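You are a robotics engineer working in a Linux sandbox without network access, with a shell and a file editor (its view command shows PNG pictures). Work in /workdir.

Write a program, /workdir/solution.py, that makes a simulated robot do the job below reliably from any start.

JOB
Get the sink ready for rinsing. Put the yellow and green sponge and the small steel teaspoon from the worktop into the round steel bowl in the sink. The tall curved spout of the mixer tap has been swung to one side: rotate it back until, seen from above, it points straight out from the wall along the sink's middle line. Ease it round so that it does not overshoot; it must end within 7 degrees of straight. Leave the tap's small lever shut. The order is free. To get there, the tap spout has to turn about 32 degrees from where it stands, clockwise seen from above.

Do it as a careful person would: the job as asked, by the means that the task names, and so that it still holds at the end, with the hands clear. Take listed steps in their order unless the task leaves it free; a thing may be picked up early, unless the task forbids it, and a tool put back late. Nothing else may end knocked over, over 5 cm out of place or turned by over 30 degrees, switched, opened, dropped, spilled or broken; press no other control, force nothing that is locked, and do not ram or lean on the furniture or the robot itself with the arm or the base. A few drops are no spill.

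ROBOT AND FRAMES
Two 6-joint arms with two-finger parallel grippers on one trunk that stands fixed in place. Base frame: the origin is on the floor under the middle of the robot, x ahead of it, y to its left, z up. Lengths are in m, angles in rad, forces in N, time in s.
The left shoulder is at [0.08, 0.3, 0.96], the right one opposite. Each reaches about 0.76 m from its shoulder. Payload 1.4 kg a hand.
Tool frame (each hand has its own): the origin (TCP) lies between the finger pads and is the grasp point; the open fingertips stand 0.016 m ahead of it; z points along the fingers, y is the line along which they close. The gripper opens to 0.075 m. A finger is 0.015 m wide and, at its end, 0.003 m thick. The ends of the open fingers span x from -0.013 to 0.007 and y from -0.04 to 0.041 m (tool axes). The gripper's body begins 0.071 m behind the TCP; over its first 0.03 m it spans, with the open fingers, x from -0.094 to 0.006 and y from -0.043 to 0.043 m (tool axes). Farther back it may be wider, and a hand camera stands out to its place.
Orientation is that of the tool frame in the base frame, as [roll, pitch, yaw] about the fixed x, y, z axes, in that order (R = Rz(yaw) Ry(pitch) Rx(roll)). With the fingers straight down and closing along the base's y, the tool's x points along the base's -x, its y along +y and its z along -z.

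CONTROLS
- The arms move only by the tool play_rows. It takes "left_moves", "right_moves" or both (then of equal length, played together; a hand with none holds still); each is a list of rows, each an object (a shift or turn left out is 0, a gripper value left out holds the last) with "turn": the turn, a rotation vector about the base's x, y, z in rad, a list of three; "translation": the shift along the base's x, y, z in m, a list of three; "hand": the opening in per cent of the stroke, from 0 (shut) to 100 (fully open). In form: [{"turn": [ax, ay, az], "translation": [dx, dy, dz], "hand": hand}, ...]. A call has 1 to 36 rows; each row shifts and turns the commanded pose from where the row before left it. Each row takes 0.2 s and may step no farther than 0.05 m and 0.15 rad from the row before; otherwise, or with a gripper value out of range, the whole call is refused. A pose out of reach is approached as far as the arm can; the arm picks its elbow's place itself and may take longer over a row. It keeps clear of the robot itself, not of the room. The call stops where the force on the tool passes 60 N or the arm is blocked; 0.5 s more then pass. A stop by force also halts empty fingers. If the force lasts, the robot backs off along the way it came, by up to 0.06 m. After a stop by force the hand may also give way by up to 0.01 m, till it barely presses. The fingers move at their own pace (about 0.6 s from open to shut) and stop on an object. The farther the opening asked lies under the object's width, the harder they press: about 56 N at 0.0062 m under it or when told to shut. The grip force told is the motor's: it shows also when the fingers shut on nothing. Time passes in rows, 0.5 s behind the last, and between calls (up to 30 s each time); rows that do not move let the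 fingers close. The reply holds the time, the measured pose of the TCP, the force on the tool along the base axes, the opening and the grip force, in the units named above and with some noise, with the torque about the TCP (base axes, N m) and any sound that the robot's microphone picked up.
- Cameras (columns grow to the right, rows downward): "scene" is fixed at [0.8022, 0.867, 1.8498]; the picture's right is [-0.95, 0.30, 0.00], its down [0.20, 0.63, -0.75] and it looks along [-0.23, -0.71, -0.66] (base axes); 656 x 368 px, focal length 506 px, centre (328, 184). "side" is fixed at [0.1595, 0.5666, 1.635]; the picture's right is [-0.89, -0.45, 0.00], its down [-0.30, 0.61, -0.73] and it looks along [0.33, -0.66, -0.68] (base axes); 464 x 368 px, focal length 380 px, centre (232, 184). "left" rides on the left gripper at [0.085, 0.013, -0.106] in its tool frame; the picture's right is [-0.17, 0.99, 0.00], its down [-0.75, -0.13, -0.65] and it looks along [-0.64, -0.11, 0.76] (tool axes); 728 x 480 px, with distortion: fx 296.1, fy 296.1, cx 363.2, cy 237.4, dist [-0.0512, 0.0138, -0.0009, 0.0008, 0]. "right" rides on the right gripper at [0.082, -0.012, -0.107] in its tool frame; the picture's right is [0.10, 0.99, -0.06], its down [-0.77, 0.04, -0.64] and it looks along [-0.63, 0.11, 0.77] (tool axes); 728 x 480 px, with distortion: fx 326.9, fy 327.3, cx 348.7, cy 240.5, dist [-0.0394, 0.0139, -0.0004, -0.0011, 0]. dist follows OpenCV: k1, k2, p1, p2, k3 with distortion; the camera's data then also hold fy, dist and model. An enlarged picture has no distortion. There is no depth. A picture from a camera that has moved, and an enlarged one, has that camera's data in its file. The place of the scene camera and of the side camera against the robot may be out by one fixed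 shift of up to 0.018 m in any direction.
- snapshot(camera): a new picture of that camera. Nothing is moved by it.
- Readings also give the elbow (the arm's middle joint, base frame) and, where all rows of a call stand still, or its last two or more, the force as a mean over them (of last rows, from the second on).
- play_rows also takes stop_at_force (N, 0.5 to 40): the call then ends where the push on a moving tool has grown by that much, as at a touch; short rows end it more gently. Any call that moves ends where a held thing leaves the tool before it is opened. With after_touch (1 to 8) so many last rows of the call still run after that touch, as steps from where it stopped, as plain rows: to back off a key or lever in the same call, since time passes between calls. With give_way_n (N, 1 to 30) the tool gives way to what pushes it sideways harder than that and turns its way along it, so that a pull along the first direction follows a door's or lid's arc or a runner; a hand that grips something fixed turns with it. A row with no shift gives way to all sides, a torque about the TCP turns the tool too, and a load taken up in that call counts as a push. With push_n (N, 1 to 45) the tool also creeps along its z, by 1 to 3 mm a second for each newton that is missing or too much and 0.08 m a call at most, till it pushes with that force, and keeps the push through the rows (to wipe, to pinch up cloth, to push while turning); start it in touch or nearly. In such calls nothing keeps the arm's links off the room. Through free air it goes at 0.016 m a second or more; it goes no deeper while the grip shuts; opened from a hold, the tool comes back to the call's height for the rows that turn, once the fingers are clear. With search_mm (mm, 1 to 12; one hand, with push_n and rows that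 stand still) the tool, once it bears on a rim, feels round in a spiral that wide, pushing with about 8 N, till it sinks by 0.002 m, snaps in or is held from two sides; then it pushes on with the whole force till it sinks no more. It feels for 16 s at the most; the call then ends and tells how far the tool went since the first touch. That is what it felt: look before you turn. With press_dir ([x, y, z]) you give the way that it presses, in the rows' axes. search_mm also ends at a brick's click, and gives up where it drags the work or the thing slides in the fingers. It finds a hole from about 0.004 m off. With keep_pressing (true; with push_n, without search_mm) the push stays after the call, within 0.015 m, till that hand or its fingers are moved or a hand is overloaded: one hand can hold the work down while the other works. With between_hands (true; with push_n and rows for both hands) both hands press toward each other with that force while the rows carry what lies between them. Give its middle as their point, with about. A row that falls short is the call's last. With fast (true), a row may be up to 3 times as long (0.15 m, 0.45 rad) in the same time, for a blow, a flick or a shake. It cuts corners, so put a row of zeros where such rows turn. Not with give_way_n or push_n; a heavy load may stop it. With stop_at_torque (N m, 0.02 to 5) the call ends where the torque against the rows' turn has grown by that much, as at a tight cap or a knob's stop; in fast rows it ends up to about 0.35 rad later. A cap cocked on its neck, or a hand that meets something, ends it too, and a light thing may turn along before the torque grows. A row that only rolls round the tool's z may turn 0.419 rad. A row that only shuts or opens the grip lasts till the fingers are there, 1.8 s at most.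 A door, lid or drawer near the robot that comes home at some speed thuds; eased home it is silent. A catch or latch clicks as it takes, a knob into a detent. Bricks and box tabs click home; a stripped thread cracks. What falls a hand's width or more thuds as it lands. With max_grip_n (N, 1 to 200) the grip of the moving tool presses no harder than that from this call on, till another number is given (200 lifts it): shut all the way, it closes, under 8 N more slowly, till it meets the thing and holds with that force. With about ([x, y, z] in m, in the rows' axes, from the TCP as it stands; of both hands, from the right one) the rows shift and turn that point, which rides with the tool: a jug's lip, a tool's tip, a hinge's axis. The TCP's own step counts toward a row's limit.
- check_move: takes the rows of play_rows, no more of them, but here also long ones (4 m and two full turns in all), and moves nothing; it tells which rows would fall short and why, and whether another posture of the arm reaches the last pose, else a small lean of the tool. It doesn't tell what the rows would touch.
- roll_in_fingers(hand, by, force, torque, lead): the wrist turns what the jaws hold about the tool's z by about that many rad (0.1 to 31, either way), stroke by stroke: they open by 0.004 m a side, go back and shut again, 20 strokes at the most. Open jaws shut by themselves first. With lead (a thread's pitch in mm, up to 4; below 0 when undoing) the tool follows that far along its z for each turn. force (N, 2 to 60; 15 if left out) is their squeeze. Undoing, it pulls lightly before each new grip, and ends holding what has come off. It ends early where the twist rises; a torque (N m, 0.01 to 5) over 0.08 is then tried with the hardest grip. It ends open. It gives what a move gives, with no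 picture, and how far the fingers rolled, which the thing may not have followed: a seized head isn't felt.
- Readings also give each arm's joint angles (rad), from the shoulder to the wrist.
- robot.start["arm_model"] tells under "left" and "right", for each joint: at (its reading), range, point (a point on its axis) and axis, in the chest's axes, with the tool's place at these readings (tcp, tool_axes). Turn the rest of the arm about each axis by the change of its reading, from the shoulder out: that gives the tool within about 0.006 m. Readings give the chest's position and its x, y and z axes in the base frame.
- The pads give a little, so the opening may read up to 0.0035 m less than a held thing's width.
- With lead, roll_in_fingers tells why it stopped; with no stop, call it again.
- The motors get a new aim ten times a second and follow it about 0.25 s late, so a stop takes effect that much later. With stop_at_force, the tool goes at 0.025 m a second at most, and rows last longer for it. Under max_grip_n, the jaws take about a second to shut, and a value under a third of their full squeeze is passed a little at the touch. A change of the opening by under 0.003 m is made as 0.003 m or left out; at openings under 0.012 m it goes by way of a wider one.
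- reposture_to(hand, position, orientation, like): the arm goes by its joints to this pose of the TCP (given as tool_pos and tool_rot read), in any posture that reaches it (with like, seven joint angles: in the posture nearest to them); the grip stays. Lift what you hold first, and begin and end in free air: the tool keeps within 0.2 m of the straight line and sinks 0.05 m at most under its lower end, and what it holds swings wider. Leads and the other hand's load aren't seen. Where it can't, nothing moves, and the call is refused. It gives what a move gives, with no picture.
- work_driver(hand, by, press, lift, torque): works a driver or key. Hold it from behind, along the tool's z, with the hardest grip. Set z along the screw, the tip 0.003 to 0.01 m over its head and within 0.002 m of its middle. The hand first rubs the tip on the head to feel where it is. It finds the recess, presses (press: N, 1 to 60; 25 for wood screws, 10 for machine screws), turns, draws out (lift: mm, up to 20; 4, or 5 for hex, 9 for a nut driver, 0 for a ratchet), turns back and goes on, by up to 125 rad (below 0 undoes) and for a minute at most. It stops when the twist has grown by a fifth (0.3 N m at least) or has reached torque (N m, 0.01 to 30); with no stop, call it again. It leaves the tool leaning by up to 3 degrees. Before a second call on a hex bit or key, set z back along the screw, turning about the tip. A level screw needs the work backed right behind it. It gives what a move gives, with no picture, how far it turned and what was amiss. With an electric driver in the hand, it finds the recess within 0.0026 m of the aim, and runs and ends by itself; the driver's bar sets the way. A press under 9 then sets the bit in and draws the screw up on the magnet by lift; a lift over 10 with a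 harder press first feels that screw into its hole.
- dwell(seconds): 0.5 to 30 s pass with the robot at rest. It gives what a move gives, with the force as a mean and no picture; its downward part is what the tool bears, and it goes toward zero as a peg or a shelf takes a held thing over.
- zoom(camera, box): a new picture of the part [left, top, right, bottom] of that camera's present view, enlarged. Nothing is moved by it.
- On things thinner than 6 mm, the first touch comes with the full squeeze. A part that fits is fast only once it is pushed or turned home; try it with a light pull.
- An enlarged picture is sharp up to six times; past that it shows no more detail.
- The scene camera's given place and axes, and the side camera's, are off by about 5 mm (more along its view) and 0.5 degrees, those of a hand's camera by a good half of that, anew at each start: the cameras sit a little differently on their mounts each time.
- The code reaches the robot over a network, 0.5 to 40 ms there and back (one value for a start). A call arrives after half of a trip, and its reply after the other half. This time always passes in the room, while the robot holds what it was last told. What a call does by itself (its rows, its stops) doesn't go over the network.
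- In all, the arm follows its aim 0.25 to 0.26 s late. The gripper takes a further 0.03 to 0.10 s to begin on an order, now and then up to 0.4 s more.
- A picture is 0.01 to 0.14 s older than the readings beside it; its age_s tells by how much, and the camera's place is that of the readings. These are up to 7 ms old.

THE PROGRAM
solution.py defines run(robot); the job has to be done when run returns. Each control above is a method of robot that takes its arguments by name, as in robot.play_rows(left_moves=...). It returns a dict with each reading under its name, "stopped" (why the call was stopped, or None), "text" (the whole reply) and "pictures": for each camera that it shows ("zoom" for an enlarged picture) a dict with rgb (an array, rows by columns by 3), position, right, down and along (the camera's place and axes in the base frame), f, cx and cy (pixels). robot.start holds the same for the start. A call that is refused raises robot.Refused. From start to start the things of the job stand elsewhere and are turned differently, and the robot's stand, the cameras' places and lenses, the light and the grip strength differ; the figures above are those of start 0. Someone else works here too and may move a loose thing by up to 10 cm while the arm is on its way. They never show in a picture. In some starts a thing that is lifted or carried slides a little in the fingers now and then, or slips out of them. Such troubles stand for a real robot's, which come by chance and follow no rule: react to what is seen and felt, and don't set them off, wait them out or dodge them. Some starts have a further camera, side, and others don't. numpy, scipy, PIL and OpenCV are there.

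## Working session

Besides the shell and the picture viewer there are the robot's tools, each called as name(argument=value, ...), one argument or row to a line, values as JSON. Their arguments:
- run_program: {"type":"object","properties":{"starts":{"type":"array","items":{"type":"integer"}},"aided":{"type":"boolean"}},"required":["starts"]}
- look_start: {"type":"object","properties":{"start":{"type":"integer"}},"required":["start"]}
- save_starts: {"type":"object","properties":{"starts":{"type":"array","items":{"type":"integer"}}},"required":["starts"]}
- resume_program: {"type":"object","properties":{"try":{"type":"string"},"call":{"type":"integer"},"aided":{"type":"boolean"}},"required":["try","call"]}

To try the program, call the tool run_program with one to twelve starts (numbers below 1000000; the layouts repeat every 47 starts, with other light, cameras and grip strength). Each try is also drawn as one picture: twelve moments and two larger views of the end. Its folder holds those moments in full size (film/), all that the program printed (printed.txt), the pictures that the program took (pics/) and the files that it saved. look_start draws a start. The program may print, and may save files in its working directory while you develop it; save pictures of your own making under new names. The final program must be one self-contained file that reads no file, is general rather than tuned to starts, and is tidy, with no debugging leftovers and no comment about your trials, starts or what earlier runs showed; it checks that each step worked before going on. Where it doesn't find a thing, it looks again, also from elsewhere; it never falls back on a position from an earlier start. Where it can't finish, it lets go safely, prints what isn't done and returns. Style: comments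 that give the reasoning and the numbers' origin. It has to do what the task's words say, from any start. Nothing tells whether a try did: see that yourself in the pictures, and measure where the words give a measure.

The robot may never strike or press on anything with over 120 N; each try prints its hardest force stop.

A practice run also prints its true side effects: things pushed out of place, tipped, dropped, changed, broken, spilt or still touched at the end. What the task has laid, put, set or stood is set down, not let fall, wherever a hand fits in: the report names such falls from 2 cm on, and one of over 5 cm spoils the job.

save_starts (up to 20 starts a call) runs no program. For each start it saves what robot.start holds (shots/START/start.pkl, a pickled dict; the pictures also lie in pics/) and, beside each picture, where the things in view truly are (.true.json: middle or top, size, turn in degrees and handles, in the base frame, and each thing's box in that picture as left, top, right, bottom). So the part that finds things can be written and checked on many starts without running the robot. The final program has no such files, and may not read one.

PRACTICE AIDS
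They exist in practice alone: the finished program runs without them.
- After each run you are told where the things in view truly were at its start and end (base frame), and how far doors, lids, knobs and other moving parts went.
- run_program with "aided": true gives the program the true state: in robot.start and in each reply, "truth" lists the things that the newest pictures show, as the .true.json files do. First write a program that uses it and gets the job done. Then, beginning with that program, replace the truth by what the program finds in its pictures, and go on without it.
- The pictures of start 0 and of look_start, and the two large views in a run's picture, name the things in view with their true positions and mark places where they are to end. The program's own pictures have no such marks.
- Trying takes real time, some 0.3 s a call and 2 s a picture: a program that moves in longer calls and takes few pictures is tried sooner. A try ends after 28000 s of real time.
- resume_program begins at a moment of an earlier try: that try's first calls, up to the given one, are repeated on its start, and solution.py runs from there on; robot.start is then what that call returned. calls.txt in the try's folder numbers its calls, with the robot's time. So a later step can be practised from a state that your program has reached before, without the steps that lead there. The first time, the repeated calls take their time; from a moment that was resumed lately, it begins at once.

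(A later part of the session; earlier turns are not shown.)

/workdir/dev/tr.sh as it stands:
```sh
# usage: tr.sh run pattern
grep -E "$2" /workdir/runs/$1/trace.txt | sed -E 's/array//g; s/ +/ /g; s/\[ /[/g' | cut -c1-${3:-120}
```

View /workdir/dev/t.png

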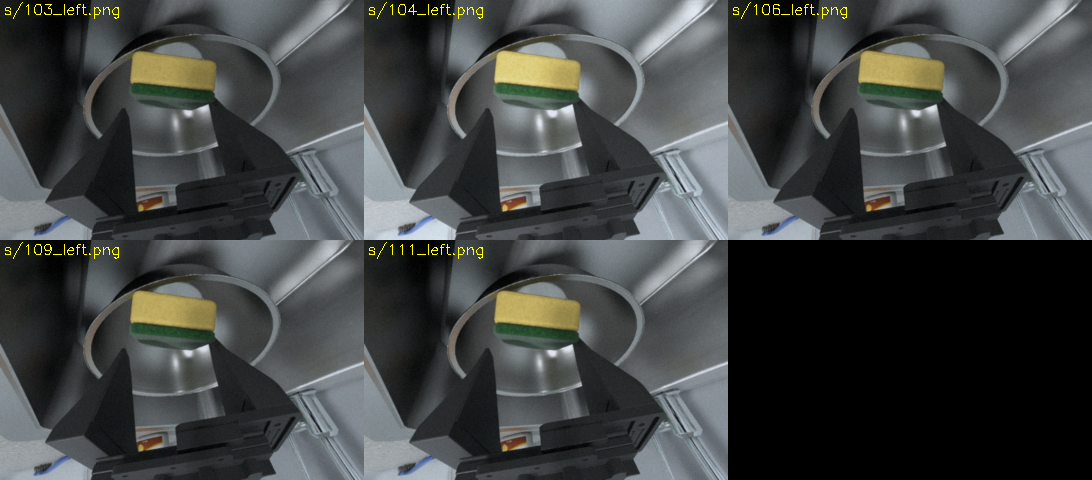

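```bash
cd /workdir; bash dev/tr.sh 024_start61 "choose|STOP|fingers|release|bed|bowl" 150 | sed -n 8,40p; echo; bash dev/tr.sh 024_start27 "sweep|spout|TROUBLE|steer" 150 | tail -32; tail -3 runs/024_start28/trace.txt | cut -c1-150
```

```text
 202 fingers left 75 200 miss [2.6 -0.6 -4.4] 0.3 F [3.4 0. 1.1] w 74.7 0.0
 213 bowl [-203.2 -80.7 -167.5]
 213 bed [-18.2 2.8 40. ] [4669, 2934]
 218 choose teaspoon right direct 4.0 along 7 pitch 42 lean -25
 235 fingers right 50 200 miss [-0.2 0.8 -0.3] 0.2 F [0.4 1.2 -2.6] w 49.9 0.1
 265 fingers right 26 200 miss [-0. 1.2 -0.3] 0.1 F [-2. -0.5 -0.4] w 25.9 0.1
 274 fingers right 0 30 miss [2.1 0. 3.3] 0.7 F [-3.8 -0.2 -0.5] w 5.1 31.1
 278 release 4.1 fall 19 [-10.7 -28.6] [51.4 -14. 2.6]
 290 bowl [-202.5 -77. -163.5] 0.016
 306 fingers right 34 200 miss [0.2 1.7 3.3] 0.7 F [0.8 1.1 0.8] w 34.1 0.0
 318 bowl [-202.5 -80.7 -167.5]
 318 bed [-16.4 3.6 40. ] [4715, 3182]
 332 fingers left 62 200 miss [-0.5 -0.1 2. ] 0.2 F [1.6 0.6 2.1] w 61.8 0.1
 355 fingers left 0 8 miss [2.1 0.6 0.1] 0.5 F [-7.4 4.4 0.3] w 22.7 10.3
 356 fingers left 27 200 miss [1.8 0.7 1.3] 0.4 F [-2.8 2. -0.4] w 26.7 0.1
 389 fingers left 62 200 miss [1.1 -0.7 -1.1] 0.9 F [-1.2 0.5 0.7] w 61.8 0.2

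 395 sweep left 0.0 [-8. -10.1 95.6] [234.2 4.6]
 395 sweep right 78.2 [-21.1 37.2 110. ] [222. -10.]
 421 steer left [0. 0. 0.] miss [-4.6 -2.4 5. ] 0.4 F [-6.1 3.6 -1.8] w 62.6
 423 steer left [4.6 2.4 -5. ] miss [0. 0.8 1.4] 0.4 F [-4.9 2.5 -0.6] w 62.6
 425 steer left [4.6 1.5 -6.4] miss [1.1 0.3 -1.1] 0.1 F [-5.6 2.6 -1.3] w 62.6
 428 steer left [3.5 1.3 -5.3] miss [0.1 -0.1 1.2] 0.1 F [-3.9 1.9 -0.7] w 62.6
 439 steer left [3.5 1.3 -5.3] miss [4.6 -3.9 -15.5] 1.5 F [7.1 -3.7 0.3] w 26.2
 443 steer left [-1.1 5.1 10.1] miss [2.5 -4.1 -12.5] 2.1 F [8.7 -4.3 -1.3] w 26.2
 447 steer left [-3.6 9.3 22.6] miss [0.3 -5.9 -8.3] 1.7 F [5.5 -3. -3.8] w 26.2
 451 steer left [-3.9 15.2 25. ] miss [-0. -3.5 -7.5] 0.9 F [7.5 -5.1 -2.1] w 26.5
 454 steer left [-3.9 18.7 25. ] miss [-1.3 -3. -7.9] 0.5 F [4.2 -4.2 -2.3] w 26.5
 458 steer left [-2.6 21.8 25. ] miss [-0.5 -2.7 -7.2] 0.4 F [5.3 -5.2 -2. ] w 26.5
 458 TROUBLE something holds the left hand back
 469 spout 16.0 15.5/0.48 16.0/0.32 16.5/0.51 true 15.4
 469 sweep left 0.0 [9.6 8.7 90.5] [225.8 4.4]
 469 sweep right 78.2 [22.4 37.2 110. ] [222. -10.]
 490 steer left [0. 0. 0.] miss [-3.9 -3. 3. ] 0.5 F [-6.3 2. -1.8] w 62.6
 492 steer left [3.9 3. -3. ] miss [0.6 0.4 -0.1] 0.2 F [-6.2 2.2 -1.2] w 62.6
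 494 steer left [3.3 2.5 -2.9] miss [-0.9 -0.2 1.4] 0.2 F [-6.7 2.2 -1.7] w 62.6
 496 steer left [4.2 2.8 -4.3] miss [0.9 -0.8 -0.1] 0.4 F [-5.8 2.5 -1. ] w 62.6
 505 steer left [4.2 2.8 -4.3] miss [4.5 -2.1 -13. ] 1.6 F [4.9 -2.8 0.8] w 25.8
 508 steer left [-0.4 4.9 8.7] miss [2.9 -3.9 -4.7] 1.3 F [8.1 -3.5 -0.3] w 25.8
 510 steer left [-3.2 8.8 13.3] miss [1.7 -4.3 -4.5] 0.9 F [6.2 -3.1 -2. ] w 25.8
 513 steer left [-4.9 13.1 17.9] miss [0.6 -1.8 -3.7] 0.9 F [8. -4.1 -0.7] w 25.8
 515 steer left [-5.6 14.8 21.5] miss [-0.3 -1.2 -3.7] 0.9 F [7.7 -3.6 -1.7] w 25.8
 517 steer left [-5.3 16. 25.2] miss [-0.3 -0.3 -3.5] 0.5 F [8.8 -3.2 -1.1] w 25.8
 520 steer left [-4.9 16.3 28.7] miss [-0.2 -2.2 -2.5] 0.4 F [7.7 -3.9 -1. ] w 25.8
 522 steer left [-4.7 18.5 31.2] miss [-0.7 0.6 -2.2] 0.5 F [7.6 -3.8 -1.1] w 25.8
 524 steer left [-4. 17.9 33.4] miss [0.1 -2.4 -2. ] 0.7 F [5.2 -5. -2.6] w 25.8
 527 steer left [-4.1 20.3 35.4] miss [-0.3 0.9 -1.5] 0.4 F [6.6 -3.5 -1.8] w 25.8
 528 steer left [4.2 2.8 -4.3] miss [1.3 -1.2 0.2] 0.4 F [-6.2 0.3 -1.2] w 25.8
 540 spout 2.0 2.0/0.46 2.0/0.35 2.5/0.47 true 1.8
 274    steer right [ 0.4  0.9 -4.3] miss [-0.   1.1  2.6] 0.6 F [0.4 0.7 2.1] w 5.3
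 276    fingers right 34 200 miss [4.7 6.3 6.4] 2.6 F [-1.7 -1.9  2.2] w 34.3 0.1
 280    follow right 0.04 miss [ 0.3 -1.6 -8.7] 1.2 F [ 1.2 -0.8 -0.9] w 34.3
```

```bash
cd /workdir; cat src/a_geometry.py src/b_sink.py
```

```text
"""Get the sink ready: sponge and teaspoon into the steel bowl, tap spout straight.

The sink is found in the scene camera and fixes a frame for everything else. The
worktop's speckle, seen by the scene camera and by the hand cameras, tells where
the hands truly are. Grips, releases and paths are then searched with a model of
the arms and the room, since much of the work lies at the end of their reach.

Lengths are in m, angles in rad, forces in N.
"""
import contextlib
import copy

import cv2
import numpy as np
from scipy import ndimage
from scipy.optimize import least_squares
from scipy.spatial.transform import Rotation


class Trouble(Exception):
    """A step did not work; the text says which."""


@contextlib.contextmanager
def attempt():
    """For a step that may fail, since its caller looks at the outcome and tries again."""
    try:
        yield
    except Trouble as trouble:
        print(f"Setback: {trouble}.")


# --------------------------------------------------------------------- geometry

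UP = np.array([0.0, 0.0, 1.0])


def turned(vector):
    """Rotation matrices of rotation vectors."""
    vector = np.asarray(vector, float)
    return Rotation.from_rotvec(vector.reshape(-1, 3)).as_matrix().reshape(vector.shape + (3,))


def turn_of(matrix):
    return Rotation.from_matrix(matrix).as_rotvec()


def about(axis, angle):
    """Rotation matrices about the axis "x", "y" or "z"."""
    return turned(np.asarray(angle, float)[..., None] * np.eye(3)["xyz".index(axis)])


def xyz(*parts):
    return np.stack(np.broadcast_arrays(*parts), -1).astype(float)


def dot(a, b):
    return np.einsum("...i,...i->...", a, b)


def length(vector):
    return np.sqrt(dot(vector, vector))


def unit(vector):
    return vector / np.maximum(length(vector), 1e-12)[..., None]


def flipped(matrix):
    return np.swapaxes(matrix, -1, -2)


def placed(position, axes, points):
    """Points given in a frame (or a stack of frames), in the base frame."""
    return position[..., None, :] + points @ flipped(axes)


def combinations(*values):
    return np.stack(np.meshgrid(*values, indexing="ij"), -1).reshape(-1, len(values))


def chain(corners, step):
    """Points at most a step apart along a polyline."""
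    corners = np.asarray(corners, float)
    legs = [np.linspace(a, b, int(length(b - a) / step) + 1, endpoint=False)
            for a, b in zip(corners[:-1], corners[1:])]
    return np.vstack(legs + [corners[-1:]])


def ring(count):
    """Level unit vectors all the way round."""
    angles = np.arange(count) * 2 * np.pi / count
    return xyz(np.cos(angles), np.sin(angles), 0)


def corner_distance(a, b):
    """Signed distance from a square corner, given the distances outside its two sides."""
    return np.hypot(np.maximum(a, 0), np.maximum(b, 0)) + np.minimum(np.maximum(a, b), 0)


def in_batches(score, tried):
    """Score many candidates a few hundred at a time, which keeps the arrays small."""
    return np.concatenate([score(batch) for batch in np.array_split(tried, len(tried) // 300 + 1)])


def best_on_grids(score, start, steps, rounds):
    """Maximise score by grids of five values a parameter that halve each round."""
    best, steps = np.asarray(start, float), np.asarray(steps, float)
    offsets = combinations(*[np.arange(-2, 3)] * len(best))
    for halvings in range(rounds):
        tried = best + offsets * steps / 2 ** halvings
        scores = score(tried)
        best = tried[scores.argmax()]
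    return best, scores.max()


# --------------------------------------------------------------------- the arms

# Link sizes and joint ranges as robot.start["arm_model"] gives them. The joints here
# are yaw, shoulder, elbow, wrist pitch, wrist swing and roll, signed alike for both
# arms. The forearm is cranked, so the arm is straight at an elbow angle of CRANK.
ROOT = {"left": np.array([0.06, 0.3, 0.96]), "right": np.array([0.06, -0.3, 0.96])}
SHOULDER, UPPER_ARM, FOREARM, CRANK, WRIST = 0.02, 0.264, 0.2522, 0.2402, 0.074
TCP_FROM_SWING = np.array([0.044, 0.0, 0.1663])
LOWEST = np.array([-1.5, -1.536, CRANK, -1.536, -1.536, -2.059])
HIGHEST = np.array([1.5, 2.059, 3.054, 1.536, 1.536, 2.059])
STROKE, FINGERTIP = 0.075, 0.016


class Posture:
    """Forward kinematics of one set of joint angles or a stack of them."""

    def __init__(self, hand, joints):
        yaw, shoulder, elbow, pitch, swing, roll = np.moveaxis(joints[..., None], -2, 0)
        outward = np.concatenate([np.cos(yaw), np.sin(yaw), 0 * yaw], -1)

        def leaning(angle):
            return np.sin(angle) * outward + np.cos(angle) * UP

        self.shoulder = ROOT[hand] + SHOULDER * outward
        self.elbow = self.shoulder + UPPER_ARM * leaning(shoulder)
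        self.wrist = self.elbow + FOREARM * leaning(shoulder + elbow - CRANK)
        self.forearm = leaning(shoulder + elbow)
        link = leaning(shoulder + elbow + pitch)
        self.swing = self.wrist + WRIST * link
        self.swing_axis = leaning(shoulder + elbow + pitch + np.pi / 2)
        z = np.cos(swing) * link + np.sin(swing) * np.cross(UP, outward)
        x = np.cos(roll) * self.swing_axis + np.sin(roll) * np.cross(z, self.swing_axis)
        self.axes = np.stack([x, np.cross(z, x), z], -1)
        self.tcp = self.swing + self.axes @ TCP_FROM_SWING


def joints_for(hand, tcp, axes):
    """Inverse kinematics, elbow up. Beyond reach the elbow comes out under its range."""
    x, z = axes[..., 0], axes[..., 2]
    swing = tcp - axes @ TCP_FROM_SWING - ROOT[hand]
    yaw = np.arctan2(swing[..., 1], swing[..., 0])
    cos, sin = np.cos(yaw), np.sin(yaw)
    link = np.arctan2(cos * z[..., 0] + sin * z[..., 1], z[..., 2]) % (2 * np.pi)
    out = length(swing[..., :2]) - SHOULDER - WRIST * np.sin(link)
    up = swing[..., 2] - WRIST * np.cos(link)
    stretch = (out ** 2 + up ** 2 - UPPER_ARM ** 2 - FOREARM ** 2) / (2 * UPPER_ARM * FOREARM)
    bend = np.arccos(np.clip(stretch, -1, 1))
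    shoulder = np.arctan2(out, up) - np.arctan2(FOREARM * np.sin(bend),
                                                UPPER_ARM + FOREARM * np.cos(bend))
    swing_axis = xyz(np.cos(link) * cos, np.cos(link) * sin, -np.sin(link))
    roll = np.arctan2((np.cross(z, swing_axis) * x).sum(-1), (swing_axis * x).sum(-1))
    return xyz(yaw, shoulder, CRANK + bend - np.sqrt(2 * np.maximum(stretch - 1, 0)),
               link - shoulder - bend - CRANK,
               np.arcsin(np.clip(cos * z[..., 1] - sin * z[..., 0], -1, 1)), roll)


def slack(joints):
    """How far the joint nearest to an end of its range is from it."""
    return np.minimum(joints - LOWEST, HIGHEST - joints).min(-1)


def pointing(heading, tilt, lean=0.0):
    """Tool axes: fingers down, tilted toward a heading, then leant about that heading."""
    return about("z", heading) @ about("x", lean) @ about("y", np.pi - np.asarray(tilt))


# ---------------------------------------------------------------------- cameras

class View:
    """A picture with its camera. The columns of axes are right, down and along."""

    def __init__(self, picture):
        self.rgb = np.asarray(picture["rgb"], np.uint8)
        self.position = np.array(picture["position"], float)
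        left, _, right = np.linalg.svd(xyz(picture["right"], picture["down"], picture["along"]))
        self.axes = left @ right
        self.focal = np.array([picture["f"], picture.get("fy", picture["f"])], float)
        # The given centre counts from the picture's corner, OpenCV from a pixel's middle.
        self.centre = np.array([picture["cx"], picture["cy"]], float) - 0.5
        if picture.get("dist") is not None:
            self.rgb = cv2.undistort(self.rgb, self.matrix(), np.array(picture["dist"], float))

    def matrix(self):
        return np.vstack([np.column_stack([np.diag(self.focal), self.centre]), UP])

    def posed(self, position, axes):
        view = copy.copy(self)
        view.position, view.axes = position, axes
        return view

    def pixels(self, points):
        seen = (points - self.position) @ self.axes
        slopes = seen[..., :2] / np.maximum(seen[..., 2:], 1e-4)
        return np.clip(slopes, -3, 3) * self.focal + self.centre

    def shows(self, points):
        pixels = self.pixels(points)
        return ((pixels >= 1) & (pixels <= np.array(self.rgb.shape[1::-1]) - 2)).all(-1)

    def sample(self, points, image=None):
        """The picture (or an image of its size) at a 2-D array of points; 0 outside."""
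        return lookup(self.rgb if image is None else image, self.pixels(points))

    def from_above(self, corner, shape, cell, height=0.0):
        """The picture laid on a level plane, rows along x and columns along y; 0 outside."""
        plane = np.column_stack([[0, cell, 0], [cell, 0, 0], xyz(*corner, height) - self.position])
        warp = self.matrix() @ self.axes.T @ plane
        top = cv2.warpPerspective(self.rgb, warp, tuple(int(size) for size in shape[::-1]),
                                  flags=cv2.INTER_LINEAR | cv2.WARP_INVERSE_MAP)
        rows, columns = np.ogrid[:shape[0], :shape[1]]
        top[warp[2, 0] * columns + warp[2, 1] * rows + warp[2, 2] <= 0] = 0
        return top

    def cast(self, points, height):
        """Where the sight lines through the points meet a level plane."""
        rays = points - self.position
        return self.position + rays * (height - self.position[2]) / np.minimum(rays[..., 2:], -1e-4)

    def pixels_per_metre(self, point):
        return self.focal[0] / length(point - self.position)


def traced(view, points, tangents):
    """Where pieces of a line appear in a view, and which way they run there."""
    pixels = view.pixels(points)
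    return pixels, unit(view.pixels(points + 0.001 * tangents) - pixels)


def stitched(whole, tiles):
    """One sharp view from enlarged pictures, each matched to the whole one's exposure."""
    def corners(tile):
        return (np.array([[0, 0], tile.rgb.shape[1::-1]]) - tile.centre) / tile.focal

    view = copy.copy(tiles[0])
    slopes = np.vstack([corners(tile) for tile in tiles])
    view.centre = -slopes.min(0) * view.focal
    width, height = (np.ptp(slopes, axis=0) * view.focal).astype(int)
    view.rgb = np.zeros((height, width, 3), np.uint8)
    for tile in tiles:
        x, y = np.linspace(*corners(tile), 60)[1:-1].T
        probes = tile.position + xyz(x[None], y[:, None], 1) @ tile.axes.T
        ratios = (blurred(whole.sample(probes), 1) + 1) / (blurred(tile.sample(probes), 1) + 1)
        gain = np.median(ratios[whole.shows(probes)], 0)
        size = view.focal / tile.focal
        cv2.warpAffine(np.clip(tile.rgb * gain + 0.5, 1, 255).astype(np.uint8),
                       np.column_stack([np.diag(size), view.centre - size * tile.centre]),
                       (width, height), view.rgb, cv2.INTER_CUBIC, cv2.BORDER_TRANSPARENT)
    return view


def lookup(image, pixels):
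    return cv2.remap(image, pixels.astype(np.float32), None, cv2.INTER_LINEAR)


def blurred(image, sigma):
    return cv2.GaussianBlur(np.asarray(image, np.float32), (0, 0), sigma)


def brightness(rgb):
    """Logarithmic, so contrast is the same in any light; the 12 keeps dark grain down."""
    return np.log(rgb.mean(-1, dtype=np.float32) + 12)


def gradient(image):
    return np.dstack([cv2.Sobel(image, cv2.CV_32F, 1, 0), cv2.Sobel(image, cv2.CV_32F, 0, 1)]) / 8
# ------------------------------------------------------- sink, bowl and tap spout

# The sink's frame: origin on the worktop under the tap's axis, x toward the wall, y to
# the left. The sizes were measured in rectified pictures, for a 0.9 m high worktop. The
# whole kitchen may be some percent larger or smaller, so the frame has a scale as well.
# All finding is done in this frame, where the worktop is the plane z = 0.
WORKTOP_HEIGHT, WALL, FRONT_EDGE, SIDE_WALL = 0.9, 0.0705, -0.5415, -0.92
BASIN = (-0.2313, 0.1822, 0.2268, 0.045)      # middle in x, half sizes, corner radius
SINK_RIM = (-0.201, 0.25, 0.266, 0.018)
RIM_HEIGHT, BASIN_FLOOR = 0.002, -0.1675
# The bowl's wall as (radius, height over the basin's floor), from its middle to its lip.
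BOWL_WALL = np.array([[0.0, 0.003], [0.055, 0.003], [0.087, 0.034], [0.107, 0.073],
                      [0.119, 0.1235], [0.1277, 0.124]])
# The spout: a riser, a half circle, and a short piece that points down.
SPOUT_REACH, SPOUT_BEND, SPOUT_MOUTH, SPOUT_RADIUS = 0.187, 0.2524, 0.2, 0.011


class Sink:
    """The place of the sink's frame in the base frame."""

    def __init__(self, x, y, height, yaw, scale):
        self.numbers = np.array([x, y, height, yaw, scale])
        self.origin, self.axes, self.scale = self.numbers[:3], about("z", yaw), scale

    def to_base(self, points):
        return self.origin + self.scale * np.asarray(points, float) @ self.axes.T

    def from_base(self, points):
        return (points - self.origin) @ self.axes / self.scale


def sink_under(given, fitted):
    """The Sink that takes a camera's fitted pose to the one given in the base frame."""
    yaw = turn_of(given.axes @ fitted.axes.T)[2]
    scale = given.position[2] / (WORKTOP_HEIGHT + fitted.position[2])
    return Sink(*given.position - scale * about("z", yaw) @ fitted.position, yaw, scale)


def outside_of(shape, points):
    """Signed distance from a rounded rectangle, seen from above."""
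    middle, half_x, half_y, radius = shape
    return corner_distance(np.abs(points[..., 0] - middle) - half_x + radius,
                           np.abs(points[..., 1]) - half_y + radius) - radius


def sink_edges():
    """Points and normals, 3 cm apart, on the straight edges of worktop, basin and rim."""
    lines = [[(x, -0.6, 0), (x, 0.3, 0)] for x in (WALL, FRONT_EDGE)]
    for (middle, half_x, half_y, radius), z in ((BASIN, 0), (SINK_RIM, RIM_HEIGHT)):
        for side in (-1, 1):
            lines.append([(middle + side * half_x, end * (half_y - radius), z) for end in (-1, 1)])
            lines.append([(middle + end * (half_x - radius), side * half_y, z) for end in (-1, 1)])
    points = [chain(line, 0.03) for line in lines]
    normals = [np.tile(np.cross(UP, unit(row[-1] - row[0])), (len(row), 1)) for row in points]
    return np.vstack(points), np.vstack(normals)


def search_sink(view):
    """The view, roughly posed in the sink's frame: the sink's edges are slid over a top
    view of the room at every turn and size."""
    cell, reach = 0.006, 165
    ground = xyz(np.arange(-0.7, 2.2, cell)[None], np.arange(-1.8, 2.1, cell)[:, None],
                 WORKTOP_HEIGHT)
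    slope = gradient(blurred(view.sample(ground, blurred(brightness(view.rgb), 0.8)), 0.7))
    slope *= ndimage.binary_erosion(view.shows(ground), iterations=4)[..., None]
    # An edge counts by its direction: a faint one (2 % a cell) nearly as much as a glaring one.
    slope /= np.sqrt((slope ** 2).sum(-1, keepdims=True) + 0.02 ** 2)
    points, normals = sink_edges()
    rows, columns = np.array(ground.shape[:2]) - 2 * reach
    most, sink = -np.inf, None
    for yaw in np.radians(np.arange(-60, 61, 1.5)):
        axes = about("z", yaw).astype(np.float32)
        across_x = blurred((slope @ axes[:2, 0]) ** 4 - (slope @ axes[:2, 1]) ** 4, 0.7)
        for scale in np.arange(0.86, 1.2, 0.025):
            votes = np.zeros((rows, columns), np.float32)
            cells = np.rint(scale * points @ axes.T / cell).astype(int) + reach
            for (column, row, _), normal in zip(cells, normals):
                count = np.add if abs(normal[0]) > 0.5 else np.subtract
                count(votes, across_x[row:row + rows, column:column + columns], out=votes)
            _, top, _, (column, row) = cv2.minMaxLoc(votes)
            if top > most:
                most, sink = top, Sink(*ground[row + reach, column + reach], yaw, scale)
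    return view.posed(sink.from_base(view.position), sink.axes.T @ view.axes)


def edge_profiles(view, image, points, normals, tangents, offsets):
    """The step in brightness across each edge piece at each offset; 0 where it is unseen."""
    strips = ((points[:, None] + normals[:, None] * offsets[:, None])[:, :, None]
              + tangents[:, None, None] * np.linspace(-0.014, 0.014, 29)[:, None])
    values = view.sample(strips.reshape(len(points), -1, 3), image).reshape(strips.shape[:3])
    seen = ndimage.minimum_filter1d(values.min(2), 13, axis=1) > brightness(np.full(3, 0.5))
    # The mean along the edge cancels the worktop's speckle.
    return seen * np.abs(ndimage.gaussian_filter1d(values.mean(2), 1.5, axis=1, order=1))


def fit_camera(view):
    """A roughly posed, sharp view, posed exactly; and the share of edges that then agree."""
    image = brightness(view.rgb)
    points, normals = sink_edges()
    tangents = np.cross(normals, UP)

    # Wall, rim and basin run side by side, 2 to 4 cm apart: first sort out which is which.
    step = 0.0005
    offsets = np.arange(-0.12, 0.12, step)
    steps = edge_profiles(view, image, points, normals, tangents, offsets)
    votes = ndimage.gaussian_filter1d(ndimage.maximum_filter1d(steps / (steps + 0.02), 7), 2)
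    shifts = combinations(*[np.arange(-0.04, 0.04, 0.002)] * 2, [0])
    most, rough = -np.inf, None
    for yaw, scale in combinations(np.arange(-0.03, 0.03, 0.004), np.arange(0.93, 1.07, 0.005)):
        moved = ((scale * points @ about("z", yaw).T - points) * normals).sum(-1)
        cells = np.rint((moved + shifts @ normals.T - offsets[0]) / step).astype(int)
        scores = votes[np.arange(len(points)), cells].sum(-1)
        if scores.max() > most:
            most, rough = scores.max(), Sink(*shifts[scores.argmax()], yaw, scale)
    level = view = view.posed(rough.from_base(view.position), rough.axes.T @ view.axes)

    # The tap's riser joins in, since it pins the frame where the spout is measured.
    side = unit(np.cross(UP, view.position))
    for sign in (-1, 1):
        riser = xyz(0, 0, np.arange(0.11, SPOUT_BEND - 0.01, 0.015)) + sign * SPOUT_RADIUS * side
        points, normals, tangents = (np.vstack([old, new + 0 * riser]) for old, new in
                                     ((points, riser), (normals, side), (tangents, UP)))

    def posed(change):
        turn = turned(change[3:])
        return level.posed(turn @ level.position + change[:3], turn @ level.axes)

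    change = np.zeros(6)
    for reach in (0.007, 0.005, 0.003, 0.003):
        offsets = np.arange(-reach, reach, 0.0003)
        steps = edge_profiles(view, image, points, normals, tangents, offsets)
        seen = steps.min(1) > 0
        found = view.pixels(points + normals * offsets[steps.argmax(1), None])
        _, along = traced(view, points, tangents)
        across = along[:, ::-1] * [1, -1] / view.pixels_per_metre(points)[:, None]

        def misses(guess):
            # A tilt of 0.5 degrees, the camera's stated error, weighs as a miss of 0.4 mm.
            gaps = ((posed(guess).pixels(points) - found) * across).sum(-1)
            return np.r_[gaps[seen], 0.045 * guess[3:5]]

        fit = least_squares(misses, change, loss="cauchy", f_scale=reach / 4, gtol=None)
        change, view = fit.x, posed(fit.x)
    return view, np.sum(np.abs(fit.fun) < 0.001) / max(seen.sum(), 60)


def edge_field(view, near, smoothing):
    """Edge directions, blurred over some metres at a point. 4 % contrast counts half."""
    sigma = max(smoothing * view.pixels_per_metre(near), 0.7)
    slope = gradient(blurred(brightness(view.rgb), sigma))
    return slope / np.sqrt((slope ** 2).sum(-1, keepdims=True) + (0.016 / sigma) ** 2)


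def edge_along(field, pixels, along):
    """+1 where an edge of the picture runs along the given way, -1 where it crosses it."""
    slope = lookup(field, pixels)
    return (slope ** 2).sum(-1) - 2 * (slope * along).sum(-1) ** 2


def find_bowl(view, doubt=0.0):
    """The middle of the bowl's foot, from the ring of its lip; None if there is none.

    The camera's height may be off by doubt, which a near view of the ring can tell.
    """
    spokes = ring(120)
    around = np.cross(UP, spokes)
    (inner, _), (outer, lip) = BOWL_WALL[-2:]

    def scorer(smoothing):
        field = edge_field(view, xyz(BASIN[0], 0, 0), smoothing)

        def score(places):
            middles = places[:, None] + lip * UP
            return sum(edge_along(field, *traced(view, middles + radius * spokes, around)).mean(1)
                       for radius in (inner, outer)) / 2
        return score

    rough, fine = scorer(0.002), scorer(0.001)
    floor = combinations(np.arange(-0.33, -0.13, 0.003), np.arange(-0.14, 0.14, 0.003), [BASIN_FLOOR])
    levels = [floor + z * UP for z in np.arange(-doubt, doubt + 0.001, 0.004)]
    starts = [level[in_batches(rough, level).argmax()] for level in levels]
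    place, support = max((best_on_grids(fine, start, [0.0015, 0.0015, doubt / 8], 2)
                          for start in starts), key=lambda found: found[1])
    return place if support > 0.2 else None


def spout_line(angles):
    """Middle points and tangents of the spout for swing angles, anticlockwise from straight."""
    radius, bow = SPOUT_REACH / 2, np.linspace(0, np.pi, 50)
    points = np.vstack([
        xyz(0, 0, np.arange(0.1, SPOUT_BEND, 0.006)),
        xyz(radius * (np.cos(bow) - 1), 0, SPOUT_BEND + radius * np.sin(bow)),
        xyz(-SPOUT_REACH, 0, np.linspace(SPOUT_BEND, SPOUT_MOUTH, 10)[1:])])
    swung = flipped(about("z", angles))
    return points @ swung, unit(np.gradient(points, axis=0)) @ swung


def spout_support(view, angles, doubt):
    """How much of the spout's outline a view shows at each angle, as a share of the whole.

    The outline may shift by doubt (m) in the picture, which takes up the camera's error.
    """
    near = xyz(-SPOUT_REACH / 2, 0, SPOUT_BEND)
    field, zoom = edge_field(view, near, 0.001), view.pixels_per_metre(near)
    line, tangents = spout_line(angles)
    across = SPOUT_RADIUS * unit(np.cross(tangents, line - view.position))
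    # Seen end on, the tube covers itself; a piece of the picture may count only once.
    middles = view.pixels(line) / (zoom * SPOUT_RADIUS)
    shares = 0.04 / np.exp(-length(middles[:, None] - middles[:, :, None]) ** 2).sum(-1)
    # Chrome mirrors the room in streaks along the tube, so edges inside the outline speak
    # for it too, and edges just outside against it.
    parts = [(line + side * lane * across, tangents, weight * shares) for side in (-1, 1)
             for lane, weight in ((0.3, 0.08), (0.7, 0.12), (1, 0.3), (1.4, -0.15))]
    # The mouth's edge is the only mark across the tube.
    facing = unit((view.position - line[:, -1:]) * [1, 1, 0])
    spokes = np.concatenate([facing @ about("z", turn) for turn in np.linspace(-1, 1, 7)], 1)
    parts.append((line[:, -1:] + SPOUT_RADIUS * spokes, np.cross(UP, spokes),
                  np.full(spokes.shape[:2], 0.01)))
    points, tangents, weights = (np.concatenate(part, 1) for part in zip(*parts))
    pixels, along = traced(view, points, tangents)
    shifts = combinations(*[np.linspace(-doubt, doubt, 2 * round(doubt / 0.0015) + 1)] * 2)
    # An edge that the picture does not show counts a little against an angle.
    return np.max([(weights * (edge_along(field, pixels + zoom * shift, along) - 0.1)).sum(-1)
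                   for shift in shifts], 0)


def find_spout(views):
    """The spout's angle from pairs of a view and its doubt; None if it is not seen."""
    angles = np.radians(np.arange(-62, 62, 0.5))
    supports = np.array([spout_support(view, angles, doubt) for view, doubt in views])
    best = supports.sum(0).argmax()
    return angles[best] if supports[:, best].max() > 0.12 else None
```

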